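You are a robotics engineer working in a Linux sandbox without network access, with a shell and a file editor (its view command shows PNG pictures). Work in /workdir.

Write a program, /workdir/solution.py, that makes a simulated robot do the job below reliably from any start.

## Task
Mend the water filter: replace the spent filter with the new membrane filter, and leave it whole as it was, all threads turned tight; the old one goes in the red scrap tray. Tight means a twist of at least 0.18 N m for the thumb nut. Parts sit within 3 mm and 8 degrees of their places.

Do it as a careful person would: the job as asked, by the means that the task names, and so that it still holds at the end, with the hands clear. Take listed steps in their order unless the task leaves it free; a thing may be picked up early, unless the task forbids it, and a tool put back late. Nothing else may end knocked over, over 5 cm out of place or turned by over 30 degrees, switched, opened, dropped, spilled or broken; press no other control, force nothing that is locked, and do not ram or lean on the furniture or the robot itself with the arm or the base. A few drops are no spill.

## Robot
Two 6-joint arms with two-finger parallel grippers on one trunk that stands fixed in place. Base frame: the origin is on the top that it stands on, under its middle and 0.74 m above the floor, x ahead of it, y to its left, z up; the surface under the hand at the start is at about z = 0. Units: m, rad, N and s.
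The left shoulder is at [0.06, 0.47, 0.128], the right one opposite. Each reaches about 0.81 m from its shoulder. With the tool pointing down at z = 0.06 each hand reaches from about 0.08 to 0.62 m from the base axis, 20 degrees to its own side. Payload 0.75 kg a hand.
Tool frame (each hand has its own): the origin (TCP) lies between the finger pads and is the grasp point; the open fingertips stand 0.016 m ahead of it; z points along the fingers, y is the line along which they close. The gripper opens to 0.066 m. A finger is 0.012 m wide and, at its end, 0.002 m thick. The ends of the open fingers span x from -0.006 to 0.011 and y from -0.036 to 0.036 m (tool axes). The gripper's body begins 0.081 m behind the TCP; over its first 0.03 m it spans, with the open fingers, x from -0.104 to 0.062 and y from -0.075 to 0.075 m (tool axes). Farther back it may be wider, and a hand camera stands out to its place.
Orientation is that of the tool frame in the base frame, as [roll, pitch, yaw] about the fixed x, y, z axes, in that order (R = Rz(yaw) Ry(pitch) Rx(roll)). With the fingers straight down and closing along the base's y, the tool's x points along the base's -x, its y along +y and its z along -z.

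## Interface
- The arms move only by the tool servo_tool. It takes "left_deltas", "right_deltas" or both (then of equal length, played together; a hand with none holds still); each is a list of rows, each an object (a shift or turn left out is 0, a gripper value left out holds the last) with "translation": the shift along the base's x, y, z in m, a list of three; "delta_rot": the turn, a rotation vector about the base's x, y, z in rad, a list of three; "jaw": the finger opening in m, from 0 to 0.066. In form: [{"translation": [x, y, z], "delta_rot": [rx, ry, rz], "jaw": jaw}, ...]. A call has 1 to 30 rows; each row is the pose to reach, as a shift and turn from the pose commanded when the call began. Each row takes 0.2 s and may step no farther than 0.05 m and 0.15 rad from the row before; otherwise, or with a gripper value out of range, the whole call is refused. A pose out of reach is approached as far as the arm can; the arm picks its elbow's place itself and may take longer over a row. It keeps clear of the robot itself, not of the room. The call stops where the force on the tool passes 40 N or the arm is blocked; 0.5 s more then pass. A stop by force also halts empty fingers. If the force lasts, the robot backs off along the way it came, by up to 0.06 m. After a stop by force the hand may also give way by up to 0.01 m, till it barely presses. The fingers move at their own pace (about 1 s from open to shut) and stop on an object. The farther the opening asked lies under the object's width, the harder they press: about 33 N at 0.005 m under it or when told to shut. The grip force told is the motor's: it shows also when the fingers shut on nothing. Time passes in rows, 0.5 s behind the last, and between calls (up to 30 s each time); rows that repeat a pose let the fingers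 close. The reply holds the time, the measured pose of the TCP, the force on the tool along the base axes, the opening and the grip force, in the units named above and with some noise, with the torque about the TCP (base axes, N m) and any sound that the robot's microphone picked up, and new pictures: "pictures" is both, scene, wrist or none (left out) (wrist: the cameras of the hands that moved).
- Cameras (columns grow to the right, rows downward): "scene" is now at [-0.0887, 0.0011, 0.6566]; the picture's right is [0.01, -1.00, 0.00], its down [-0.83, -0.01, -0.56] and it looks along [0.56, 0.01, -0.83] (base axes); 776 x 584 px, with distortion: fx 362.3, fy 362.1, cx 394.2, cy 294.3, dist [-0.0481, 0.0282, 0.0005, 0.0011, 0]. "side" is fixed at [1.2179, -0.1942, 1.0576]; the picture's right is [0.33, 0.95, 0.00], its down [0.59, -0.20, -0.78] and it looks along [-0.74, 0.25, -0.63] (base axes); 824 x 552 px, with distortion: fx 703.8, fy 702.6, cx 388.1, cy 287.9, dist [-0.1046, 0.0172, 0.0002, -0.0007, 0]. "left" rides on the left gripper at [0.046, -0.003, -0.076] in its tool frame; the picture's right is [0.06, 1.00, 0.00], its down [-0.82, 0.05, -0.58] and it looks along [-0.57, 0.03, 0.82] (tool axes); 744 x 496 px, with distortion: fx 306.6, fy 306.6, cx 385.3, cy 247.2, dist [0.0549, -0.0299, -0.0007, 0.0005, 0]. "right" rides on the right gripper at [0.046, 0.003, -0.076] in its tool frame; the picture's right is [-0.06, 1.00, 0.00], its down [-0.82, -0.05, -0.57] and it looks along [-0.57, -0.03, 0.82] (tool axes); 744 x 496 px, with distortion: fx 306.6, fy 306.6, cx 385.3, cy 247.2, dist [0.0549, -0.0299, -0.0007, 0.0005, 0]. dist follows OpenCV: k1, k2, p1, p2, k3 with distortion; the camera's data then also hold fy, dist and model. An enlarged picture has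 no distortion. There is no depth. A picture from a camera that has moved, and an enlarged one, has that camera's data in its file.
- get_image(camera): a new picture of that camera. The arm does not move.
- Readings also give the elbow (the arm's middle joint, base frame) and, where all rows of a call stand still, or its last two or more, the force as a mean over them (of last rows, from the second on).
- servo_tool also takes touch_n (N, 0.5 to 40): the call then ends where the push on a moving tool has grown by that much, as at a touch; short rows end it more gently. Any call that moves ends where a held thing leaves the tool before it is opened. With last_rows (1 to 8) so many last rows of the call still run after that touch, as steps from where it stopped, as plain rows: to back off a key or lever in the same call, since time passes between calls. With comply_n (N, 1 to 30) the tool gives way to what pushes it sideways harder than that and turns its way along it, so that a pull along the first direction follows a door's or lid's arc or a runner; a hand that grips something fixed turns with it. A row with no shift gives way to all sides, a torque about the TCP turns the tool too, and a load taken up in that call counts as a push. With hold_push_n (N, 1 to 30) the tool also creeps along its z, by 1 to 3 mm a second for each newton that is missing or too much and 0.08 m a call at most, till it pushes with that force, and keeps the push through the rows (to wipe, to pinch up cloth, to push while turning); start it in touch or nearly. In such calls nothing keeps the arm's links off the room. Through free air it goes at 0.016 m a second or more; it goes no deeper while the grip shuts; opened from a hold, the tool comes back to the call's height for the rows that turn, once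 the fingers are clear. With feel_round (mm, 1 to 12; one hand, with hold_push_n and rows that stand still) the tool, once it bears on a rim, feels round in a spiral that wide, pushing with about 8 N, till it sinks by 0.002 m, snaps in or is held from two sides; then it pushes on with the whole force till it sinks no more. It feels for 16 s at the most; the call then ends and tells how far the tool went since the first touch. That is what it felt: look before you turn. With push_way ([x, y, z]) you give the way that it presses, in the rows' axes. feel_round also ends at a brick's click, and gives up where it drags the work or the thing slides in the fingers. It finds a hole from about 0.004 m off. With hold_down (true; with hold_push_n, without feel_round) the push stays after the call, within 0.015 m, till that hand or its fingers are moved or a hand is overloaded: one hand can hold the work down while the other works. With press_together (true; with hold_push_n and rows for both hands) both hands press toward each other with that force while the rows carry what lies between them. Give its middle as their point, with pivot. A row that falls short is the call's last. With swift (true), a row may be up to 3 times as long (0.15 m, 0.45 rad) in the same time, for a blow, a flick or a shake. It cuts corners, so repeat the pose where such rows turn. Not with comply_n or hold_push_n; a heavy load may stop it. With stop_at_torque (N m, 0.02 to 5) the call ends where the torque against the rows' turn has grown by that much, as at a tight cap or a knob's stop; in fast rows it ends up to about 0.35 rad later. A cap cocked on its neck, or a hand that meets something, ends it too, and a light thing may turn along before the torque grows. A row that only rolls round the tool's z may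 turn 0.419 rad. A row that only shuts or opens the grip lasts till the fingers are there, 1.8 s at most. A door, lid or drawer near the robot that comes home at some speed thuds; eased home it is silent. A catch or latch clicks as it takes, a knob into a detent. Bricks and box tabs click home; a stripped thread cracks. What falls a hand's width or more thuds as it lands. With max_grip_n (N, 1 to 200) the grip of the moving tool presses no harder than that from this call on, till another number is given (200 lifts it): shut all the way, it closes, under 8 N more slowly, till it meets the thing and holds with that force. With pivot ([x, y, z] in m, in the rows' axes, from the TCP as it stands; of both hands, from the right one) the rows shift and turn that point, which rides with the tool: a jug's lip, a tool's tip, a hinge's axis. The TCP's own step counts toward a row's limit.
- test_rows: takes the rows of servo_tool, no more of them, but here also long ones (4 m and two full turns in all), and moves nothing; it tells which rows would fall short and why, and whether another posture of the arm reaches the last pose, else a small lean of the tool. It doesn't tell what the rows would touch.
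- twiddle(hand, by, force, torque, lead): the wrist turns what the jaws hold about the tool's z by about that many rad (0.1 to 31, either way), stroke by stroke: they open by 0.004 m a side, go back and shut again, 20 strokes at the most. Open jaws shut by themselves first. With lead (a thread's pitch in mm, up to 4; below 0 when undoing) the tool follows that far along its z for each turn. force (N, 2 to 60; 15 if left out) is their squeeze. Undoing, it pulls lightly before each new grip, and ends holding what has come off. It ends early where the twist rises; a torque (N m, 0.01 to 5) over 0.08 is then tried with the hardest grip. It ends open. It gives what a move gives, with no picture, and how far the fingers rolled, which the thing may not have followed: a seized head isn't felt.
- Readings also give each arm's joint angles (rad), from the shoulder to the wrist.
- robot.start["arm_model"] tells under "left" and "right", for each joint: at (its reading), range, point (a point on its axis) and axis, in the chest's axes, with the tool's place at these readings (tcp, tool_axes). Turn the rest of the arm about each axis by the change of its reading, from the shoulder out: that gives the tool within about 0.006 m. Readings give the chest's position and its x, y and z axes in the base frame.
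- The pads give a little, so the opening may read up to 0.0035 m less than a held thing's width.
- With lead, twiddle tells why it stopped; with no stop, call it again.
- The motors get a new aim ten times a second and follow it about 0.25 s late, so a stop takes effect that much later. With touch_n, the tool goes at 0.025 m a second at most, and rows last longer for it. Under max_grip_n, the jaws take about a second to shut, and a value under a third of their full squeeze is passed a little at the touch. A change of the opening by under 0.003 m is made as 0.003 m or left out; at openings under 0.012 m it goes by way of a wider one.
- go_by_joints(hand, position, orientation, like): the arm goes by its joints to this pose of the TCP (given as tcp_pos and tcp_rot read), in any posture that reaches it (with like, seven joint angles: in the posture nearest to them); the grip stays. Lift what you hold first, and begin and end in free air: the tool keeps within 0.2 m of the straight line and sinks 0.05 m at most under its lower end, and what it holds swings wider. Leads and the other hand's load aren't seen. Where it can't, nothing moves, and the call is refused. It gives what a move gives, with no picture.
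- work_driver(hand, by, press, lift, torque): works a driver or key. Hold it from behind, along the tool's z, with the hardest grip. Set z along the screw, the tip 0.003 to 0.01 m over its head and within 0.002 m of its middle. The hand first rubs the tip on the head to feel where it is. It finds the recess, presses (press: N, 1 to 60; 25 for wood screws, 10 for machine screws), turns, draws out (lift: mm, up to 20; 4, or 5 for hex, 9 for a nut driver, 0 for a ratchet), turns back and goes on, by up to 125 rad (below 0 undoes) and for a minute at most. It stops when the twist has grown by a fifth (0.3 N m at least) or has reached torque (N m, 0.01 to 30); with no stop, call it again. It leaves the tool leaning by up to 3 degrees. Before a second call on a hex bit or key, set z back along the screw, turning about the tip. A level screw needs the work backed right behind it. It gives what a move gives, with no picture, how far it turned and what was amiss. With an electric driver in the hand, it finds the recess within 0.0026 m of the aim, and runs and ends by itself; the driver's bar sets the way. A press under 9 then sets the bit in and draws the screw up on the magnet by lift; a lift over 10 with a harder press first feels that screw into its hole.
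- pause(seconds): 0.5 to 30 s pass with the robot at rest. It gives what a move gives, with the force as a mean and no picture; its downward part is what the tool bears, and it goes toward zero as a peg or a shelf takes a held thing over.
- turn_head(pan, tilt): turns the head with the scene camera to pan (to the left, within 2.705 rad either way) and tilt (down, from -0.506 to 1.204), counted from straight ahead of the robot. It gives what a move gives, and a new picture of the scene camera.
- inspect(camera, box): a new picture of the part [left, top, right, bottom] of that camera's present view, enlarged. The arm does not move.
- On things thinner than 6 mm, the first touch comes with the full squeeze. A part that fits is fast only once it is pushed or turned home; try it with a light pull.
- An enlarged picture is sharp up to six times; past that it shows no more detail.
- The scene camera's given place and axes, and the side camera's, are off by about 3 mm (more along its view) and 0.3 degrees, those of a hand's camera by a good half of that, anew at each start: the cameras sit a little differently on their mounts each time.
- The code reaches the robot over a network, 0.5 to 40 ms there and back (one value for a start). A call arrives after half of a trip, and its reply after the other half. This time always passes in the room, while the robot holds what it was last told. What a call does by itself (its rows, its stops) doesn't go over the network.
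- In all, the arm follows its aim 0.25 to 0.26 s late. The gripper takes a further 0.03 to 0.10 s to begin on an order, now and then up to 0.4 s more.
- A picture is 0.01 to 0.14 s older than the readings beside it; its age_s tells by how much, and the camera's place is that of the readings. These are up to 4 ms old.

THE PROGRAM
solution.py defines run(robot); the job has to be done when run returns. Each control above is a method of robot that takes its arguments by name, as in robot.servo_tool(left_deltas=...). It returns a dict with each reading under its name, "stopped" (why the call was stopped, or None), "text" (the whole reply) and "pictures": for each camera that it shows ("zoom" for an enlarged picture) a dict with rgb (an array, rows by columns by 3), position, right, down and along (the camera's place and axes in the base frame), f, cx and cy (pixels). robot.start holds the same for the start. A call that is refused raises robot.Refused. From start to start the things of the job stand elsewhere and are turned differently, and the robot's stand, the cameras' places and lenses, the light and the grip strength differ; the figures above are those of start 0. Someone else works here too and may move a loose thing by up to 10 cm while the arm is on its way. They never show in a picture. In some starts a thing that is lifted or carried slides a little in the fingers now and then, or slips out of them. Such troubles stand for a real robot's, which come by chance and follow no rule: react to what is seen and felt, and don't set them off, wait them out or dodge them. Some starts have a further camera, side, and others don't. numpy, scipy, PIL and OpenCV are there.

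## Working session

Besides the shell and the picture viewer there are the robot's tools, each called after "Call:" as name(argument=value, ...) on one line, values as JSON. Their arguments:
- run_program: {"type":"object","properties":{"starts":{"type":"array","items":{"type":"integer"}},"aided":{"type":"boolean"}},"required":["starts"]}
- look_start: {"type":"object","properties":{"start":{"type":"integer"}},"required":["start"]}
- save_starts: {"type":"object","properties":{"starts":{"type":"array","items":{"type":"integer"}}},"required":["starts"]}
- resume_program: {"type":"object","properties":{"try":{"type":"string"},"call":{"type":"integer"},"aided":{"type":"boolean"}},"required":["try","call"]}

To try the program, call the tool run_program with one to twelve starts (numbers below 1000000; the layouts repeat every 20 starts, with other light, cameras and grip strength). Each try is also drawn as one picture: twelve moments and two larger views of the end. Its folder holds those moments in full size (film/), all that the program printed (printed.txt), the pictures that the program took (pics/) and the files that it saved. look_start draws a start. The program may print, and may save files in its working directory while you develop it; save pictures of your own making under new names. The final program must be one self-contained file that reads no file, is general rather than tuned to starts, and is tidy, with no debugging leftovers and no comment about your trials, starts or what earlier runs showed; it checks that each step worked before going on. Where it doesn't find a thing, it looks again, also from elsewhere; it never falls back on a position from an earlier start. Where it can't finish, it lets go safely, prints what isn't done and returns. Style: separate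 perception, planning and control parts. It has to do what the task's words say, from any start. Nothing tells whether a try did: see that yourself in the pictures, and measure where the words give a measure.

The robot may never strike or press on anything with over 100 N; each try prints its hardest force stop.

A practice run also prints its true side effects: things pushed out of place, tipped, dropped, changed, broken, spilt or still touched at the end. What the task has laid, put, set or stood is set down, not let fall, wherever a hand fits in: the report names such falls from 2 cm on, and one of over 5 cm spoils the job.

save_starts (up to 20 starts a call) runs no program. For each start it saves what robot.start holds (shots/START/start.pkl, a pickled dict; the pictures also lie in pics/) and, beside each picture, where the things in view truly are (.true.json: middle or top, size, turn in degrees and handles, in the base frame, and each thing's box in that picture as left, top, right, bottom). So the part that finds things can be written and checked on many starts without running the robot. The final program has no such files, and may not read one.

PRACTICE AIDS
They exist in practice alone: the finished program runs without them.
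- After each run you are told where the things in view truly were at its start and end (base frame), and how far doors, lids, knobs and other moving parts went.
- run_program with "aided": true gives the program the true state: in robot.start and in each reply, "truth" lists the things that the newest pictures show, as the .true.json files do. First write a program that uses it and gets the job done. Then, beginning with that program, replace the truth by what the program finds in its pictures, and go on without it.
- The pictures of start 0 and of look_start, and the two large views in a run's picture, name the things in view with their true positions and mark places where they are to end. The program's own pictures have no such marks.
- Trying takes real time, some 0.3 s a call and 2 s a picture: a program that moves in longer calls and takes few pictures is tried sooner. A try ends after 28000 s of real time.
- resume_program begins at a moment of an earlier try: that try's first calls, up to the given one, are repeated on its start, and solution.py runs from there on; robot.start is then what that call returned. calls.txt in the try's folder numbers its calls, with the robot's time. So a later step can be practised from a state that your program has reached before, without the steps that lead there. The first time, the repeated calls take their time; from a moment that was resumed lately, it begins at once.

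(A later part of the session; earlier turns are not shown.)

```bash
cd /workdir && ls && wc -l src/*.py && cat build.sh && cat src/a_geom.py src/b_kit.py
```

```text
__pycache__
ba.py
build.sh
ck
dev.py
kin0.py
mock.py
mont.py
pics
runs
shots
solution.py
src
src_old
start0
t1.py
t10.py
t11.py
t12.py
t13.py
t14.py
t15.py
t2.py
t3.py
t4.py
t5.py
t6.py
t7.py
t8.py
t9.py
v
  247 src/a_geom.py
  119 src/b_kit.py
  296 src/c_vision.py
  223 src/d_scene.py
  309 src/e_arm.py
  136 src/f_plan.py
  204 src/g_hand.py
  257 src/h_job.py
   91 src/z_dev.py
 1882 total
#!/bin/bash
# build.sh dev [until] | final
cd /workdir/src; cat a_geom.py b_kit.py c_vision.py d_scene.py e_arm.py f_plan.py g_hand.py h_job.py > ../solution.py
if [ "$1" = dev ]; then cat z_dev.py $3 >> ../solution.py; printf "def run(robot): dev_run(robot,${2:-99})\n" >> ../solution.py; else cat i_run.py >> ../solution.py; fi
python3 -m py_compile ../solution.py
import collections
import copy
import itertools

import cv2
import numpy as np
from scipy.optimize import linear_sum_assignment
from scipy.spatial import ConvexHull
from scipy.spatial.transform import Rotation

# ======================================================================================
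# Geometry: poses are 4 x 4 matrices, lengths are metres, angles radians
# ======================================================================================

MM = 0.001
DEG = np.pi / 180
EX, EY, EZ = np.eye(3)


def turn(vector):
    return cv2.Rodrigues(np.asarray(vector, float).reshape(3, 1))[0]


def turn_vector(matrix):
    return Rotation.from_matrix(matrix).as_rotvec()


def pose(position=(0, 0, 0), rotation=None):
    result = np.eye(4)
    result[:3, 3] = position
    if rotation is not None:
        result[:3, :3] = rotation
    return result


def inverse(p):
    return pose(-p[:3, :3].T @ p[:3, 3], p[:3, :3].T)


def tidied(p):
    """The pose with rounding errors taken out of its rotation."""
    rotation = p[:3, :3]
    return pose(p[:3, 3], rotation @ (3 * np.eye(3) - rotation.T @ rotation) / 2)


def apply(p, points):
    return np.asarray(points, float) @ p[:3, :3].T + p[:3, 3]


def shifted(p, shift):
    return pose(p[:3, 3] + shift, p[:3, :3])


def nudged(p, step):
    """The pose after a shift (step[:3]) and a turn about its origin (step[3:]), in outer axes."""
    return pose(p[:3, 3] + step[:3], turn(step[3:]) @ p[:3, :3])


def difference(goal, p):
    """The step for which nudged(p, step) is the goal."""
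    return np.r_[goal[:3, 3] - p[:3, 3], turn_vector(goal[:3, :3] @ p[:3, :3].T)]


def norm(vectors):
    return np.sqrt(np.sum(np.square(vectors), axis=-1))


def unit(vectors):
    return vectors / np.maximum(norm(vectors), 1e-12)[..., None]


def angle_between(a, b):
    return float(np.arccos(np.clip(unit(a) @ unit(b), -1, 1)))


def wrapped(angle):
    return (angle + np.pi) % (2 * np.pi) - np.pi


def yaw_of(p):
    return float(np.arctan2(p[1, 0] - p[0, 1], p[0, 0] + p[1, 1]))


def upright(position, yaw=0.0):
    return pose(position, turn(EZ * yaw))


def raised(p, height):
    return shifted(p, EZ * height)


def grid(*axes):
    return np.stack(np.meshgrid(*axes), -1).reshape(-1, len(axes))


# ======================================================================================
# Solids: they give points along their edges, can be hit by rays, and tell their distance
# ======================================================================================

EDGE_STEP = 1.0 * MM


def line_samples(a, b):
    count = max(2, int(norm(b - a) / EDGE_STEP))
    along = (np.arange(count) + 0.5)[:, None] / count
    return a + along * (b - a), np.tile((b - a) / count, (count, 1))


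def join_samples(samples):
    if not samples:
        return np.zeros((0, 3)), np.zeros((0, 3))
    return np.vstack([s[0] for s in samples]), np.vstack([s[1] for s in samples])


class Hull:
    """The convex hull of some corners. Without 'traced' it only hides what is behind it."""

    label = None

    def __init__(self, corners, material, traced=True):
        self.corners = np.array(corners, float)
        self.material = material
        hull = ConvexHull(self.corners)
        self.faces = hull.simplices
        self.planes = np.unique(np.round(hull.equations, 8), axis=0)
        self.middle = (self.corners.min(0) + self.corners.max(0)) / 2
        self.radius = norm(self.corners - self.middle).max()
        creases = set()
        for face, others in enumerate(hull.neighbors if traced else []):
            for other in others:
                if hull.equations[face, :3] @ hull.equations[other, :3] < 0.999:
                    creases.add(tuple(sorted(set(hull.simplices[face]) & set(hull.simplices[other]))))
        self.creases = join_samples([line_samples(*self.corners[list(c)]) for c in sorted(creases)])

    def edges(self, eye):
        return self.creases

    def hit(self, eye, rays):
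        slope = self.planes[:, :3] @ rays.T
        gap = -(self.planes[:, :3] @ eye + self.planes[:, 3])[:, None]
        reach = gap / np.where(np.abs(slope) < 1e-12, 1e-12, slope)
        enter = np.where(slope < 0, reach, -np.inf).max(0)
        leave = np.where(slope >= 0, reach, np.inf).min(0)
        return np.where((enter < leave) & (enter > 0), enter, np.inf)

    def distance(self, points):
        return (points @ self.planes[:, :3].T + self.planes[:, 3]).max(-1)

    def skin(self, step=0.01):
        """Points on the surface, about a step apart."""
        points = []
        for a, b, c in self.corners[self.faces]:
            count = int(np.ceil(max(norm(a - b), norm(b - c), norm(c - a)) / step))
            u, v = grid(*[np.linspace(0, 1, count + 1)] * 2).T
            points.append((a + np.outer(u, b - a) + np.outer(v, c - a))[u + v < 1.001])
        points = np.vstack(points)
        return np.vstack([self.corners, points[np.unique(np.round(points / step), axis=0, return_index=True)[1]]])


def block(size_x, size_y, low, high, material, at=(0, 0), traced=True):
    corners = [(at[0] + sx * size_x / 2, at[1] + sy * size_y / 2, z)
               for sx in (-1, 1) for sy in (-1, 1) for z in (low, high)]
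    return Hull(corners, material, traced)


class Round:
    """A solid of revolution about the z axis of its frame, given by (radius, height) pairs.
    Between the two heights of 'label' it may have any colour."""

    def __init__(self, profile, material, frame=None, traced=True, label=None):
        self.profile = np.array(profile, float)
        self.material, self.label = material, label
        self.frame = np.eye(4) if frame is None else frame
        self.back = inverse(self.frame)
        self.traced = traced
        low, high = self.profile[0, 1], self.profile[-1, 1]
        self.middle = apply(self.frame, [0, 0, (low + high) / 2])
        self.radius = np.hypot(self.profile[:, 0].max(), (high - low) / 2)
        self.bands = [(r0, z0, z1, (r1 - r0) / (z1 - z0))
                      for (r0, z0), (r1, z1) in zip(self.profile, self.profile[1:]) if z1 > z0]
        rims = []
        for radius, z in self.profile if traced else []:
            count = max(40, int(2 * np.pi * radius / EDGE_STEP))
            angles = np.arange(count) * 2 * np.pi / count
            cos, sin = radius * np.cos(angles), radius * np.sin(angles)
            rims.append((np.c_[cos, sin, np.full(count, z)], np.c_[-sin, cos, 0 * cos] * 2 * np.pi / count))
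        self.rims = join_samples(rims)

    def edges(self, eye):
        x, y, z = apply(self.back, eye)
        samples = [self.rims]
        for r0, z0, z1, slope in self.bands if self.traced else []:
            ratio = (r0 + slope * (z - z0)) / max(np.hypot(x, y), 1e-9)
            for side in (-1, 1) if abs(ratio) < 1 else ():
                angle = np.arctan2(y, x) + side * np.arccos(ratio)
                out = np.array([np.cos(angle), np.sin(angle), 0])
                samples.append(line_samples(r0 * out + z0 * EZ, (r0 + slope * (z1 - z0)) * out + z1 * EZ))
        points, steps = join_samples(samples)
        return apply(self.frame, points), steps @ self.frame[:3, :3].T

    def hit(self, eye, rays):
        ex, ey, ez = apply(self.back, eye)
        dx, dy, dz = (rays @ self.frame[:3, :3]).T
        dz = np.where(np.abs(dz) < 1e-9, 1e-9, dz)
        best = np.full(len(rays), np.inf)
        for r0, z0, z1, slope in self.bands:
            level = r0 + slope * (ez - z0)
            a = dx * dx + dy * dy - (slope * dz) ** 2
            a = np.where(np.abs(a) < 1e-12, 1e-12, a)
            b = ex * dx + ey * dy - level * slope * dz
            square = b * b - a * (ex * ex + ey * ey - level * level)
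            reach = (-b - np.sqrt(np.maximum(square, 0))) / a
            z = ez + reach * dz
            best = np.where((square > 0) & (z >= z0) & (z <= z1) & (reach > 0) & (reach < best), reach, best)
            for z, radius in ((z0, r0), (z1, r0 + slope * (z1 - z0))):
                reach = (z - ez) / dz
                inside = (ex + reach * dx) ** 2 + (ey + reach * dy) ** 2 <= radius * radius
                best = np.where(inside & (reach > 0) & (reach < best), reach, best)
        return best

    def distance(self, points):
        x, y, z = apply(self.back, points).T
        aside = np.hypot(x, y) - self.profile[:, 0].max()
        beyond = np.maximum(self.profile[0, 1] - z, z - self.profile[-1, 1])
        return np.where((aside > 0) & (beyond > 0), np.hypot(aside, beyond), np.maximum(aside, beyond))

    def skin(self, step=0.01):
        radius, low, high = self.profile[:, 0].max(), self.profile[0, 1], self.profile[-1, 1]
        angle, z = grid(np.arange(12) * np.pi / 6, np.linspace(low, high, 2 + int((high - low) / step))).T
        return apply(self.frame, np.c_[radius * np.cos(angle), radius * np.sin(angle), z])


class Body:
    """Solids that move as one."""

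    def __init__(self, name, solids, place=None):
        self.name = name
        self.solids = solids
        self.place = np.eye(4) if place is None else place

    def distance(self, points):
        local = apply(inverse(self.place), points)
        return np.min([solid.distance(local) for solid in self.solids], axis=0)

    def skin(self, step=0.01):
        return np.vstack([solid.skin(step) for solid in self.solids])

# ======================================================================================
# The kit and the fingers: what they look like. The rack's frame has its y along the row
# of filters and z = 0 on the table; a part's frame is at the middle of its underside
# ======================================================================================

# name: redness, blueness, their spreads, least and greatest brightness (see colour_features)
MATERIALS = {
    "unknown": (0.0, 0.0, 9.0, 9.0, 0.0, 9.0),
    "hidden": (0.0, 0.0, 9.0, 9.0, 0.0, 9.0),
    "table": (0.04, -0.10, 0.09, 0.14, 4.8, 5.6),
    "mat": (-0.25, 0.27, 0.11, 0.12, 4.1, 5.25),
    "base": (-0.10, 0.05, 0.08, 0.08, 4.1, 5.2),
    "steel": (0.0, 0.03, 0.09, 0.09, 4.2, 5.6),
    "black": (0.0, 0.02, 0.14, 0.14, 2.5, 4.3),
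    "white": (0.0, -0.01, 0.07, 0.08, 5.1, 5.6),
    "seal": (-0.6, 0.5, 0.35, 0.25, 4.5, 5.5),
    "blue": (-0.6, 0.5, 0.35, 0.25, 4.4, 5.5),
    "green": (-0.75, -0.45, 0.35, 0.2, 4.1, 5.3),
    "brown": (0.45, -0.55, 0.18, 0.3, 3.9, 5.2),
    "yellow": (0.13, -0.95, 0.12, 0.42, 4.7, 5.6),
    "cork": (0.35, -0.45, 0.16, 0.22, 4.3, 5.4),
    "red": (1.05, -0.05, 0.35, 0.18, 4.3, 5.5),
}
MATERIAL = {name: number for number, name in enumerate(MATERIALS)}
MATERIAL_TABLE = np.array(list(MATERIALS.values()), np.float32)
SPENT, FRESH = "brown", "yellow"
FITTED_COLOURS = ("white", "blue", SPENT, "green")

MAT_SIZE, MAT_TOP = np.array([0.3058, 0.6756]), 0.009
RING_Y, RING_RADIUS, RING_TOP = -0.2602, 0.030, 0.0227
PITCH, STUD_Y, STUD_TOP, BASE_TOP = 0.063, 0.150, 0.176, 0.0422
FOOT_Z, FILTER_RADIUS, FILTER_SHOULDER, FILTER_HEIGHT, NIPPLE_RADIUS = 0.023, 0.024, 0.125, 0.149, 0.008
LABEL_HEIGHTS, LABEL_HALF_ANGLE = (0.040, 0.100), 78 * DEG
BAR_Z, BAR_SIZE = 0.1482, (0.0371, 0.3355, 0.009)
NUT_Z, NUT_RADIUS, NUT_HEIGHT, THREAD_LEAD = 0.1572, 0.0146, 0.017, 0.00125
LINK_Z, PIPE_Z, PIPE_RADIUS = 0.158, 0.0256, 0.0075
TRAY_SIZE, TRAY_FLOOR = (0.1996, 0.104, 0.035), 0.004
SLOT_YS = PITCH * np.array([1.5, 0.5, -0.5, -1.5])


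def board_solids():
    return [block(*MAT_SIZE + 0.08, -0.01, 0, "table", traced=False),
            block(*MAT_SIZE + 0.004, 0, MAT_TOP - 0.0002, "table", traced=False),
            block(*MAT_SIZE, MAT_TOP - 0.0002, MAT_TOP, "mat"),
            Round([(RING_RADIUS, MAT_TOP), (RING_RADIUS, RING_TOP)], "cork", pose((0, RING_Y, 0)))]


def rack_solids():
    solids = [block(0.0913, 0.3438, MAT_TOP, 0.0112, "steel"),
              block(0.083, 0.335, 0.0112, BASE_TOP, "base", traced=False)]
    return solids + [Round([(0.007, BASE_TOP), (0.007, BAR_Z)], "steel", pose((0, y, 0))) for y in (-STUD_Y, STUD_Y)]


def stud_solids():
    length = STUD_TOP - BAR_Z
    return [Round([(0.004, 0), (0.004, length - MM), (0.003, length)], "steel")]


def filter_solids(colour):
    radius, top, nipple = FILTER_RADIUS, FILTER_SHOULDER, NIPPLE_RADIUS
    return [Round([(radius - 0.0042, 0), (radius, 0.0042), (radius, BASE_TOP - FOOT_Z), (radius, top - 0.0042),
                   (radius - 0.0042, top)], colour, label=LABEL_HEIGHTS),
            Round([(nipple, top), (nipple, FILTER_HEIGHT - 0.0027), (nipple - 0.0015, FILTER_HEIGHT)], "white")]


def bar_solids():
    top = BAR_SIZE[2]
    holes = [(y, 0.0092) for y in SLOT_YS] + [(-STUD_Y, 0.0052), (STUD_Y, 0.0052)]
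    return [block(*BAR_SIZE[:2], 0, top, "steel")] + [
        Round([(radius, top), (radius, top + 0.0001)], "unknown", pose((0, y, 0))) for y, radius in holes]


def nut_solids():
    return [Round([(0.0100, 0), (0.0100, 0.003)], "black", traced=False),
            Round([(NUT_RADIUS - 0.0007, 0.003), (NUT_RADIUS, 0.0037), (NUT_RADIUS, NUT_HEIGHT - 0.0007),
                   (NUT_RADIUS - 0.0007, NUT_HEIGHT)], "black")]


def link_solids():
    solids = [Round([(PIPE_RADIUS, -PITCH / 2), (PIPE_RADIUS, PITCH / 2)], "white",
                    pose((0, 0, PIPE_Z), turn(EX * np.pi / 2)))]
    for y in (-PITCH / 2, PITCH / 2):
        solids.append(Round([(0.0125, 0.0046), (0.0125, 0.031), (0.0097, 0.034)], "white", pose((0, y, 0))))
        solids.append(Round([(0.01245, 0), (0.01245, 0.0046)], "seal", pose((0, y, 0))))
    return solids


def tray_solids():
    length, width, height = TRAY_SIZE
    return [Hull([(sx * (length / 2 - a - taper), sy * (width / 2 - b - taper), z) for sx in (-1, 1) for sy in (-1, 1)
                  for a, b in ((0.006, 0), (0, 0.006)) for z, taper in ((0, 0.002), (height, 0))], "red")]


BLADE = np.array([(8.7, 0.2, 16.7), (-1.4, -0.1, 15.95), (-22.3, 5.65, -42.2), (15.6, 17.7, -19.9)]) * MM


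def on_both_fingers(corners, opening, material, traced=False):
    return [Hull((corners + (0, opening / 2, 0)) * (1, side, 1), material, traced) for side in (-1, 1)]


def finger_solids(opening, traced=False):
    """The fingers as the hand's camera sees them, in the tool's frame; only the blades have a known outline."""
    back = np.array([(8, 3, 9), (-1, 2, 10), (19, 7, -27), (19, 60, -27), (24, 7, -81), (24, 60, -81),
                     (-24, 7, -42), (-30, 7, -81), (-30, 60, -81)]) * MM
    return (on_both_fingers(BLADE, opening, "black" if traced else "hidden", traced)
            + on_both_fingers(back[2:] if traced else back, opening, "hidden"))


def finger_bulk(opening):
    """The room that the fingers need."""
    corners = np.vstack([BLADE, grid([-0.030, 0.024], [0, 0.042], [-0.081]), grid([-0.003, 0.010], [0.003], [0.016])])
    return on_both_fingers(corners, opening, "hidden")


def gripper_solids():
    """The gripper's body and its camera, in the tool's frame."""
    return [block(0.166, 0.150, -0.20, -0.081, "hidden", (-0.021, 0), False),
            block(0.055, 0.050, -0.10, -0.064, "hidden", (0.055, 0), False)]
```

```bash
cd /workdir && cat src/c_vision.py src/d_scene.py
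```

```text
# ======================================================================================
# Perception: pictures, and fitting the solids' outlines to them
# ======================================================================================

class View:
    """A picture with its lens. Points and rays are in the camera's frame."""

    def __init__(self, picture):
        self.rgb = np.ascontiguousarray(picture["rgb"]).astype(np.float32)
        self.size = np.array(self.rgb.shape[1::-1])
        self.focal = np.array([picture["f"], picture.get("fy") or picture["f"]], float)
        self.centre = np.array([picture["cx"], picture["cy"]], float) - 0.5
        self.bend = np.array(picture["dist"], float) if picture.get("dist") is not None else np.zeros(5)
        axes = np.array([picture["right"], picture["down"], picture["along"]], float).T
        self.told = pose(picture["position"], Rotation.from_matrix(axes).as_matrix())
        self.place = self.told.copy()

    def distorted(self, flat):
        k1, k2, p1, p2, k3 = self.bend
        x, y = flat[..., 0], flat[..., 1]
        r2 = np.minimum(x * x + y * y, 2.6)
        radial = 1 + r2 * (k1 + r2 * (k2 + r2 * k3))
        return np.stack([x * radial + 2 * p1 * x * y + p2 * (r2 + 2 * x * x),
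                         y * radial + p1 * (r2 + 2 * y * y) + 2 * p2 * x * y], axis=-1)

    def project(self, points):
        flat = points[..., :2] / np.maximum(points[..., 2:], 1e-4)
        return self.distorted(flat) * self.focal + self.centre

    def rays(self, pixels):
        bent = (np.asarray(pixels, float) - self.centre) / self.focal
        flat = bent
        for _ in range(6 if self.bend.any() else 0):
            flat = flat + bent - self.distorted(flat)
        return unit(np.concatenate([flat, np.ones_like(flat[..., :1])], axis=-1))

    def pixels_of(self, world_points):
        return self.project(apply(inverse(self.place), world_points))

    def point_at(self, pixel, height):
        ray = self.rays(pixel) @ self.place[:3, :3].T
        return self.place[:3, 3] + ray * ((height - self.place[2, 3]) / ray[..., 2:])

    def contains(self, pixels, margin=3):
        return np.all((pixels > margin) & (pixels < self.size - 1 - margin), axis=-1)

    def colours(self, pixels):
        grid = np.ascontiguousarray(pixels, np.float32).reshape(len(pixels), -1, 2)
        found = cv2.remap(self.rgb, grid, None, cv2.INTER_LINEAR, borderMode=cv2.BORDER_REPLICATE)
        return found.reshape(pixels.shape[:-1] + (3,))


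def colour_features(rgb):
    """Redness, blueness and brightness, all on a log scale."""
    logs = np.log(np.asarray(rgb, np.float32) + 12)
    return np.stack([logs[..., 0] - logs[..., 1], logs[..., 2] - logs[..., 1], logs.max(-1)], axis=-1)


def likeness(features, material):
    """From 0 to 1: how well colours suit a material (an index, or one index for each colour)."""
    red, blue, red_spread, blue_spread, darkest, brightest = np.moveaxis(MATERIAL_TABLE[material], -1, 0)
    outside = np.maximum(np.maximum(darkest - features[..., 2], features[..., 2] - brightest), 0)
    return np.exp(-0.5 * (((features[..., 0] - red) / red_spread) ** 2
                          + ((features[..., 1] - blue) / blue_spread) ** 2 + (outside / 0.18) ** 2))


def cast(view, bodies, rays):
    """For each ray: the distance to the first solid, its material and the number of its body."""
    depth = np.full(len(rays), np.inf)
    material = np.full(len(rays), MATERIAL["unknown"])
    owner = np.full(len(rays), -1)
    for number, body in enumerate(bodies):
        camera = inverse(body.place) @ view.place
        eye, local = camera[:3, 3], rays @ camera[:3, :3].T
        for solid in body.solids:
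            offset = solid.middle - eye
            near = np.flatnonzero(offset @ offset - np.maximum(local @ offset, 0) ** 2 <= solid.radius ** 2)
            if len(near):
                reach = solid.hit(eye, local[near])
                closer = reach < depth[near]
                near = near[closer]
                depth[near], material[near], owner[near] = reach[closer], MATERIAL[solid.material], number
                if solid.label:
                    height = eye[2] + depth[near] * local[near, 2]
                    material[near[(height > solid.label[0]) & (height < solid.label[1])]] = MATERIAL["unknown"]
    return depth, material, owner


class Outline:
    """The points of the bodies' edges (or of 'only' some) that a view shows between two materials."""

    def __init__(self, view, bodies, spacing=4.0, only=None):
        points, steps, owners, solids = [], [], [], []
        for number, body in enumerate(bodies):
            eye = apply(inverse(body.place), view.place[:3, 3])
            for index, solid in enumerate(body.solids if only is None or body in only else []):
                local, step = solid.edges(eye)
                points.append(local)
                steps.append(step)
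                owners.append(np.full(len(local), number))
                solids.append(np.full(len(local), index))
        self.view, self.bodies = view, bodies
        self.points, self.owner, self.solid = np.vstack(points), np.concatenate(owners), np.concatenate(solids)
        seen = self.in_camera()
        pixels = view.project(seen)
        along = view.project(self.in_camera(self.points + np.vstack(steps))) - pixels
        length = norm(along) * (view.contains(pixels) & (seen[:, 2] > 0.4 * norm(seen)))
        keep = np.flatnonzero(np.diff(np.floor(np.cumsum(length) / spacing), prepend=0) > 0)
        normal = unit(along[keep]) @ np.array([[0, 1], [-1, 0]])
        probes = pixels[keep, None] + normal[:, None] * np.array([-2.4, -0.6, 0, 0.6, 2.4])[:, None]
        depth, material, _ = (a.reshape(-1, 5) for a in cast(view, bodies, view.rays(probes.reshape(-1, 2))))
        clear = ((depth[:, 2] > norm(seen[keep]) - 0.6 * MM) & (material[:, 1] != material[:, 3])
                 & (material[:, 0] == material[:, 1]) & (material[:, 3] == material[:, 4])
                 & np.all(material != MATERIAL["hidden"], axis=1))
        self.index = keep = keep[clear]
        self.points, self.owner, self.solid = self.points[keep], self.owner[keep], self.solid[keep]
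        self.pixels, self.normal, self.sides = pixels[keep], normal[clear], material[clear][:, [0, 4]]

    def in_camera(self, points=None):
        points = self.points if points is None else points
        frames = np.array([inverse(self.view.place) @ body.place for body in self.bodies])[self.owner]
        return np.einsum("nij,nj->ni", frames[:, :3, :3], points) + frames[:, :3, 3]

    def offsets(self):
        """How far each point has moved along its normal since the outline was made, in pixels."""
        return np.sum((self.view.project(self.in_camera()) - self.pixels) * self.normal, axis=1)

    def search(self, reach, keep=3):
        """Finds the likeliest steps of colour across each edge, within so many pixels."""
        pad = 5
        half = int(2 * reach) + pad
        across = np.arange(-half, half + 1) * 0.5
        line = self.pixels[:, None] + self.normal[:, None] * across[:, None]
        aside = self.normal[:, None, ::-1] * (1, -1)
        profile = sum(self.view.colours(line + k * aside) for k in (-1, 0, 1)) / 3
        slope = norm(profile[:, pad + 1:-pad + 3] + profile[:, pad:-pad + 2]
                     - profile[:, pad - 2:-pad] - profile[:, pad - 3:-pad - 1]) / 2
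        before, middle, after = slope[:, :-2], slope[:, 1:-1], slope[:, 2:]
        features = colour_features(profile)
        suits = (np.sqrt(likeness(features[:, 1:-2 * pad + 1], self.sides[:, :1]) + 0.002)
                 * np.sqrt(likeness(features[:, 2 * pad - 1:-1], self.sides[:, 1:]) + 0.002))
        score = suits * middle ** 2 / (middle ** 2 + 18 ** 2)
        score *= (middle >= before) & (middle > after) & self.view.contains(line[:, pad:-pad], 1)
        where = across[pad:-pad] + 0.25 * (before - after) / np.minimum(before - 2 * middle + after, -1e-6)
        best = np.argsort(-score, axis=1)[:, :keep]
        self.found, self.score = np.take_along_axis(where, best, 1), np.take_along_axis(score, best, 1)

    def match(self, blur):
        """For each point the miss to its likeliest step, in pixels, and how sure that is (0 to 1)."""
        miss = self.found - self.offsets()[:, None]
        weight = self.score / (1 + (miss / (2 * blur)) ** 2) ** 2
        best = np.argmax(weight, axis=1)[:, None]
        return np.take_along_axis(miss, best, 1)[:, 0], np.take_along_axis(weight, best, 1)[:, 0]

    def gradients(self):
        """The points in the world, and the change of their offsets with a shift of them."""
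        seen = self.in_camera()
        base = self.view.project(seen)
        slopes = [np.sum((self.view.project(seen + 1e-5 * axis) - base) * self.normal, axis=1) / 1e-5
                  for axis in np.eye(3)]
        return apply(self.view.place, seen), np.array(slopes).T @ self.view.place[:3, :3].T


class Freedom:
    """Views and bodies that may move as one, about a frame, by about 'spread' along and about its axes."""

    def __init__(self, members, frame, spread):
        self.members = members
        self.frame = frame.copy()
        self.spread = np.array(spread, float)
        self.moved = np.zeros(6)
        self.doubt = self.spread.copy()

    def move(self, step):
        after = tidied(self.frame @ pose(step[:3], turn(step[3:])))
        for member in self.members:
            member.place = tidied(after @ inverse(self.frame) @ member.place)
        self.frame = after
        self.moved += step

    def columns(self, outline, points, slopes):
        sign = np.array([body in self.members for body in outline.bodies], float)[outline.owner]
        sign -= outline.view in self.members
        axes = self.frame[:3, :3]
        return sign[:, None] * np.c_[slopes @ axes, np.cross(points - self.frame[:3, 3], slopes) @ axes]


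def sweep(view, bodies, freedom, reach, only=None):
    """Tries many steps within a freedom's spread at once, and makes the one that meets most edges."""
    outline = Outline(view, bodies, 4.0, only)
    if len(outline.points):
        outline.search(reach, keep=4)
        steps = np.random.default_rng(0).normal(size=(1500, 6)) * freedom.spread * np.linspace(0, 1.3, 1500)[:, None]
        offsets = steps @ freedom.columns(outline, *outline.gradients()).T
        met = outline.score / (1 + ((outline.found - offsets[..., None]) / (1 + reach / 12)) ** 2)
        freedom.move(steps[np.argmax(met.max(axis=2).sum(axis=1))])


def fit(sights, freedoms, reaches=(12, 4), only=None):
    """Moves the freedoms till the outlines lie on the edges of the pictures; sights are (view, bodies)."""
    spread = np.concatenate([freedom.spread for freedom in freedoms])
    outlines = []
    for reach in reaches:
        outlines = [Outline(view, bodies, 4.0 if reach < 6 else 6.0, only) for view, bodies in sights]
        outlines = [outline for outline in outlines if len(outline.points)]
        for outline in outlines:
            outline.search(reach)
        for blur in np.geomspace(reach / 2, max(reach / 10, 0.4), 6):
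            moved = np.concatenate([freedom.moved for freedom in freedoms])
            matrix, pull = np.eye(len(spread)), -moved / np.maximum(spread, 1e-12)
            for outline in outlines:
                miss, weight = outline.match(blur)
                points, slopes = outline.gradients()
                rows = np.hstack([freedom.columns(outline, points, slopes) for freedom in freedoms]) * spread
                weighted = rows.T * weight / (3 * blur) ** 2
                matrix += weighted @ rows
                pull += weighted @ miss
            cover = np.linalg.inv(matrix)
            step, doubt = cover @ pull * spread, np.sqrt(np.diag(cover)) * spread
            for number, freedom in enumerate(freedoms):
                freedom.move(step[6 * number:6 * number + 6])
                freedom.doubt = doubt[6 * number:6 * number + 6]
    return outlines


def agreement(outlines, bodies):
    """The share of the bodies' outline that lies on fitting edges, and the number of such points."""
    hits = [np.zeros(0, bool)]
    for outline in outlines:
        miss, weight = outline.match(0.8)
        mine = np.array([body in bodies for body in outline.bodies])[outline.owner]
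        hits.append(((np.abs(miss) < 1.2) & (weight > 0.1))[mine])
    hits = np.concatenate(hits)
    return (float(hits.mean()) if len(hits) else 0.0), int(hits.sum())


def coarse_turn(view, bodies, reach):
    """Turns the view, by up to so many radians, till the colours lie where the bodies put them."""
    grid = np.stack(np.meshgrid(np.arange(6, view.size[0], 12.0), np.arange(6, view.size[1], 12.0)), -1)
    rays = view.rays(grid.reshape(-1, 2))
    _, material, _ = cast(view, bodies, rays)
    known = material > MATERIAL["hidden"]
    rays, material = rays[known], material[known]
    small = cv2.resize(view.rgb, None, fx=0.25, fy=0.25, interpolation=cv2.INTER_AREA)
    features = colour_features(small)
    maps = np.array([likeness(features, m) for m in range(len(MATERIALS))])
    maps = (maps + 0.03) / (maps.mean(axis=(1, 2), keepdims=True) + 0.03)
    maps = np.log(maps) * (likeness(features, MATERIAL["black"]) < 0.5)
    maps = np.pad(maps, ((0, 0), (1, 1), (1, 1)))
    best, span = np.zeros(3), reach
    while span > 0.25 * DEG:
        steps = np.linspace(-span, span, 7)
        trials = best + np.stack(np.meshgrid(steps, steps, steps), -1).reshape(-1, 3)
        cells = view.project(rays @ Rotation.from_rotvec(trials).as_matrix()) / 4 + 1.125
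        columns = np.clip(cells[..., 0].astype(int), 0, maps.shape[2] - 1)
        rows = np.clip(cells[..., 1].astype(int), 0, maps.shape[1] - 1)
        best, span = trials[np.argmax(maps[material, rows, columns].sum(axis=1))], span * 0.4
    view.place = view.place @ pose(rotation=turn(best))


class Evidence:
    """Where a picture shows a material that the known bodies do not account for."""

    CELL = 3

    def __init__(self, view, bodies, material):
        small = cv2.resize(view.rgb, tuple(view.size // self.CELL), interpolation=cv2.INTER_AREA)
        self.view, self.scale = view, view.size / small.shape[1::-1]
        cells = grid(np.arange(small.shape[1]), np.arange(small.shape[0]))
        depth, known, _ = cast(view, bodies, view.rays((cells + 0.5) * self.scale - 0.5))
        self.depth, known = depth.reshape(small.shape[:2]), known.reshape(small.shape[:2])
        features = colour_features(small)
        self.wanted = np.minimum(3 * likeness(features, MATERIAL[material]), 1)
        self.odds = self.wanted - likeness(features, known) * (known > MATERIAL["hidden"]) * self.wanted

    def score(self, points, normals, size):
        """How well sets of surface points (the last two axes) lie in a patch of that material, about so large."""
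        facing = np.sum((self.view.place[:3, 3] - points) * normals, axis=-1) > 0
        seen = apply(inverse(self.view.place), points)
        pixels = self.view.project(seen)
        window = int(3 * size / np.median(norm(seen)) * self.view.focal[0] / self.CELL) + 3
        odds = self.odds - 0.7 * cv2.blur(self.wanted, (window, window))
        column, row = np.moveaxis(np.clip(pixels / self.scale, 0, np.array(odds.shape[::-1]) - 1).astype(int), -1, 0)
        shown = self.view.contains(pixels) & (seen[..., 2] > 0) & (self.depth[row, column] > norm(seen) - 8 * MM)
        return np.sum(odds[row, column] * shown * facing, axis=-1) / (1 + np.sum(facing, axis=-1))


def shown_colours(view, bodies, points):
    """The colour features at points of the bodies' surfaces, and which of them the view shows."""
    seen = apply(inverse(view.place), points)
    pixels = view.project(seen)
    shown = view.contains(pixels) & (seen[:, 2] > 0) & (cast(view, bodies, unit(seen))[0] > norm(seen) - 2 * MM)
    return colour_features(view.colours(pixels)), shown


# ======================================================================================
# Perception: the scene, with where each thing is believed to be
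# ======================================================================================

FITTED, LOOSE, HELD, LOST = "fitted", "loose", "held", "lost"
STANDING = np.eye(4)
SIDES = {"left": 1, "right": -1}

# Where the pads take a part, above its underside, and how wide it is there
Grasp = collections.namedtuple("Grasp", "height width")


class Part(Body):
    """A thing that can move. 'seat' is its place in the rack's frame. 'rests' are the ways it
    can lie on a flat top, each with the turn after which it looks the same (0: any turn).
    'lay_by' is the spot, in the rack's frame, near which it is best put aside."""

    def __init__(self, name, solids, material, rests, seat=None, grasp=None, lay_by=None):
        super().__init__(name, solids)
        self.material, self.rests, self.seat, self.grasp, self.lay_by = material, rests, seat, grasp, lay_by
        self.state = LOST if seat is None else FITTED
        self.points = self.skin()
        low, high = self.points.min(0), self.points.max(0)
        self.middle, self.size, self.top = (low + high) / 2, float(np.median(high - low)), high[2]
        self.round = rests[0][1] == 0

    @property
    def centre(self):
        return apply(self.place, self.middle)

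    @property
    def tilt(self):
        return angle_between(self.place[:3, 2], EZ)

    def stand_in(self, place):
        """A twin of the part at a place where it is going to be."""
        twin = copy.copy(self)
        twin.place = place
        return twin

    def core(self, count=100):
        """Some points just under the surface where that has the part's own colour, and its normals there."""
        points = np.vstack([solid.skin() for solid in self.solids if solid.material == self.material])
        low, high = self.solids[0].label or (np.inf, np.inf)
        points = points[(points[:, 2] < low) | (points[:, 2] > high)]
        points = points[np.random.default_rng(0).permutation(len(points))[:count]]
        body = Body(self.name, self.solids)
        normals = unit(np.array([body.distance(points + MM * axis) - body.distance(points - MM * axis)
                                 for axis in np.eye(3)]).T)
        return points - 2 * MM * normals, normals


def on_its_side(axis, height):
    return pose((0, 0, height), turn(axis * np.pi / 2))


def new_filter(name, colour, seat=None):
    rests = [(STANDING, 0), (on_its_side(EY, FILTER_RADIUS), 2 * np.pi)]
    return Part(name, filter_solids(colour), colour, rests, seat, Grasp(0.138, 2 * NIPPLE_RADIUS))


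def level_freedom(members, position, shift, spin=0.0):
    return Freedom(members, pose(position), [shift, shift, 0, 0, 0, spin])


class Scene:
    def __init__(self):
        self.board = Body("board", board_solids())
        self.rack = Body("rack", rack_solids())
        self.tray = Part("scrap tray", tray_solids(), "red", [(STANDING, np.pi)])
        self.fresh = new_filter("new filter", FRESH)
        self.bar = Part("clamp bar", bar_solids(), "steel", [(STANDING, np.pi)], pose((0, 0, BAR_Z)),
                        Grasp(0.0105, BAR_SIZE[0]), (-0.12, -0.035, 0))
        self.studs, self.nuts, self.links = {}, {}, {}
        for side, sign in SIDES.items():
            self.studs[side] = Part(f"{side} stud", stud_solids(), "steel", [(STANDING, 0)],
                                    pose((0, sign * STUD_Y, BAR_Z)))
            self.nuts[side] = Part(f"{side} thumb nut", nut_solids(), "black",
                                   [(STANDING, 0), (on_its_side(EY, NUT_RADIUS), np.pi)],
                                   pose((0, sign * STUD_Y, NUT_Z)), Grasp(0.0115, 2 * NUT_RADIUS),
                                   (0.03, sign * 0.41, 0))
            self.links[side] = Part(f"{side} pipe link", link_solids(), "white",
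                                    [(STANDING, np.pi), (on_its_side(EY, 0.0125), 2 * np.pi)],
                                    pose((0, sign * PITCH, LINK_Z)), Grasp(0.018, 2 * PIPE_RADIUS),
                                    (-0.13, sign * 0.23 - 0.035, 0))
        self.stock(FITTED_COLOURS)
        self.rack_doubt = 3 * MM
        self.label_votes = np.zeros(180)

    def stock(self, colours):
        self.filters = [new_filter("spent filter" if colour == SPENT else f"{colour} filter", colour,
                                   pose((0, y, FOOT_Z))) for colour, y in zip(colours, SLOT_YS)]
        self.spent = self.filters[colours.index(SPENT)]
        self.fresh.seat = self.spent.seat
        self.parts = [self.tray, self.fresh, self.bar, *self.filters,
                      *self.studs.values(), *self.nuts.values(), *self.links.values()]
        self.put_rack(self.rack.place)

    def put_rack(self, place):
        self.rack.place = place.copy()
        for part in self.assembly()[1:]:
            part.place = self.seat_of(part)

    def seat_of(self, part):
        return self.rack.place @ part.seat

    def assembly(self):
        return [self.rack] + [part for part in self.parts if part.state == FITTED]

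    def bodies(self, without=()):
        things = [self.board, self.rack] + [part for part in self.parts if part.state != LOST]
        return [thing for thing in things if thing not in without]

    def loose(self):
        return [part for part in self.parts if part.state == LOOSE]

    def ring(self):
        return Body("ring", self.board.solids[-1:], self.board.place)

    def in_slots(self):
        """The filters that are in the rack, from left to right."""
        return [self.fresh if part is self.spent and self.fresh.state == FITTED else part for part in self.filters]

    def mat_margin(self, points):
        """How far points lie inside the mat's edge."""
        return np.min(MAT_SIZE / 2 - np.abs(apply(inverse(self.board.place), points)[..., :2]), axis=-1)

    def rack_freedom(self, doubt):
        return level_freedom(self.assembly(), self.rack.place[:3, 3], doubt, doubt / STUD_Y)

    def survey(self, view):
        """Finds the board and the rack in a picture of the whole table, and tells whether it did."""
        cells = grid(np.arange(0.0, 0.8, 0.004), np.arange(-0.7, 0.7, 0.004), [MAT_TOP]).reshape(350, 200, 3)
        pixels = view.pixels_of(cells)
        blue = (likeness(colour_features(view.colours(pixels)), MATERIAL["mat"]) > 0.1) & view.contains(pixels)
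        blue = cv2.morphologyEx(blue.astype(np.uint8), cv2.MORPH_OPEN, np.ones((4, 4)))
        count, labels, sizes, _ = cv2.connectedComponentsWithStats(cv2.dilate(blue, np.ones((5, 5))))
        if count < 2:
            return False
        patch = cells[(labels == 1 + np.argmax(sizes[1:, -1])) & (blue > 0)]
        (x, y), _, angle = cv2.minAreaRect(patch[:, :2].astype(np.float32))
        self.board.place = upright((x, y, 0), wrapped(4 * angle * DEG) / 4)
        camera = Freedom([view], view.place, [3 * MM] * 3 + [0.3 * DEG] * 3)
        fit([(view, [self.board])], [camera, level_freedom([self.board], (x, y, 0), 0.02, 0.05)], (24, 12, 6))
        self.put_rack(self.board.place)
        for doubt, reaches in ((0.03, (24, 12, 6)), (0.005, (6, 3))):
            freedoms = [camera, level_freedom([self.board], (x, y, 0), 0.005, 0.02), self.rack_freedom(doubt)]
            outlines = fit([(view, self.bodies())], freedoms, reaches)
            self.stock(self.colours_in_rack(view))
        return agreement(outlines, [self.board])[0] > 0.35 and agreement(outlines, self.assembly())[0] > 0.5

    def register(self, view):
        """Corrects the place of a fixed camera by what it shows of the board and the rack."""
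        fit([(view, self.bodies())], [Freedom([view], view.place, [3 * MM] * 3 + [0.3 * DEG] * 3)], (12, 6, 3))

    def colours_in_rack(self, view):
        angle, z = grid(np.arange(24) * np.pi / 12, [0.024, 0.030, 0.106, 0.112]).T
        ring = np.c_[FILTER_RADIUS * np.cos(angle), FILTER_RADIUS * np.sin(angle), z]
        suits = []
        for part in self.filters:
            features, shown = shown_colours(view, self.bodies(), apply(part.place, ring))
            suits.append([likeness(features[shown], MATERIAL[colour]).sum() for colour in FITTED_COLOURS])
        return [FITTED_COLOURS[index] for index in linear_sum_assignment(suits, maximize=True)[1]]

    def candidates(self, evidence, part, around, reach, count=5):
        """Resting places of a part, within reach of a point, at which its colour shows; best first."""
        step = max(min(part.size / 5, 0.012), reach / 45)
        span = np.arange(-reach, reach + step, step)
        spots = grid(around[0] + span, around[1] + span, [0.0])
        spots[:, 2] = MAT_TOP * (self.mat_margin(spots) > 0)
        found = []
        points, normals = part.core()
        for rest, period in part.rests:
            for yaw in np.arange(0, max(period, 0.1), 15 * DEG):
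                place = upright((0, 0, 0), yaw) @ rest
                place = shifted(place, -apply(place, part.middle) * (1, 1, 0))
                score = evidence.score(spots[:, None] + apply(place, points), normals @ place[:3, :3].T, part.size)
                for _ in range(3):
                    best = np.argmax(score)
                    found.append((score[best], shifted(place, spots[best]), spots[best], id(rest)))
                    score[norm(spots - spots[best]) < part.size] = -1
        chosen = []
        for trial in sorted(found, key=lambda trial: -trial[0]):
            if trial[0] > 0.04 and all(norm(trial[2] - c[2]) > part.size or trial[3] != c[3] for c in chosen):
                chosen.append(trial)
        return [trial[1] for trial in chosen[:count]]

    def find(self, view, part, around, reach, screens=()):
        """Searches a picture for a loose part, and tells whether it is there."""
        others = self.bodies([part]) + list(screens)
        best, before = (0.0, None), part.place
        for place in self.candidates(Evidence(view, others, part.material), part, around, reach):
            part.place = place
            scale = view.focal[0] / norm(part.centre - view.place[:3, 3])
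            for doubt in (0.012, 0.006):
                freedom = level_freedom([part], part.centre, doubt, 12 * doubt)
                sweep(view, others + [part], freedom, min(2.5 * doubt * scale, 50), [part])
            share, count = agreement(fit([(view, others + [part])], [freedom], (6, 3), [part]), [part])
            if share > 0.45 and count >= 10 and share * count ** 0.3 > best[0]:
                best = (share * count ** 0.3, part.place)
        part.place, part.state = (before, part.state) if best[1] is None else (best[1], LOOSE)
        return best[1] is not None

    def read_label(self, view, screens=()):
        """Adds what a picture shows of the new filter's label, and turns the filter's frame so that
        the label faces its -x. Tells how uncertain that turn still is."""
        angles = np.arange(180) * 2 * DEG
        z, angle = grid(np.linspace(*LABEL_HEIGHTS, 9)[1:-1], angles).T
        out = np.c_[np.cos(angle), np.sin(angle), 0 * z]
        points = apply(self.fresh.place, out * FILTER_RADIUS + np.outer(z, EZ))
        features, shown = shown_colours(view, self.bodies() + list(screens), points)
        eye = apply(inverse(self.fresh.place), view.place[:3, 3]) * (1, 1, 0)
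        facing = np.clip(np.sum(unit(eye - out * FILTER_RADIUS) * out, axis=1) - 0.3, 0, 0.5)
        yellow = np.clip((features[:, 0] - features[:, 1] - 0.25) / 0.3, 0, 1)
        self.label_votes += np.mean(((1 - 2 * yellow) * facing * shown).reshape(180, -1), axis=1)
        label = np.where(np.abs(wrapped(angles - np.pi)) < LABEL_HALF_ANGLE, 1.0, -1.0)
        scores = np.array([np.roll(label, shift) @ self.label_votes for shift in range(180)])
        best = int(np.argmax(scores))
        self.fresh.place = self.fresh.place @ upright((0, 0, 0), angles[best])
        self.label_votes = np.roll(self.label_votes, -best)
        return float(np.abs(wrapped(angles[scores > scores[best] - 0.6] - angles[best])).max())
```

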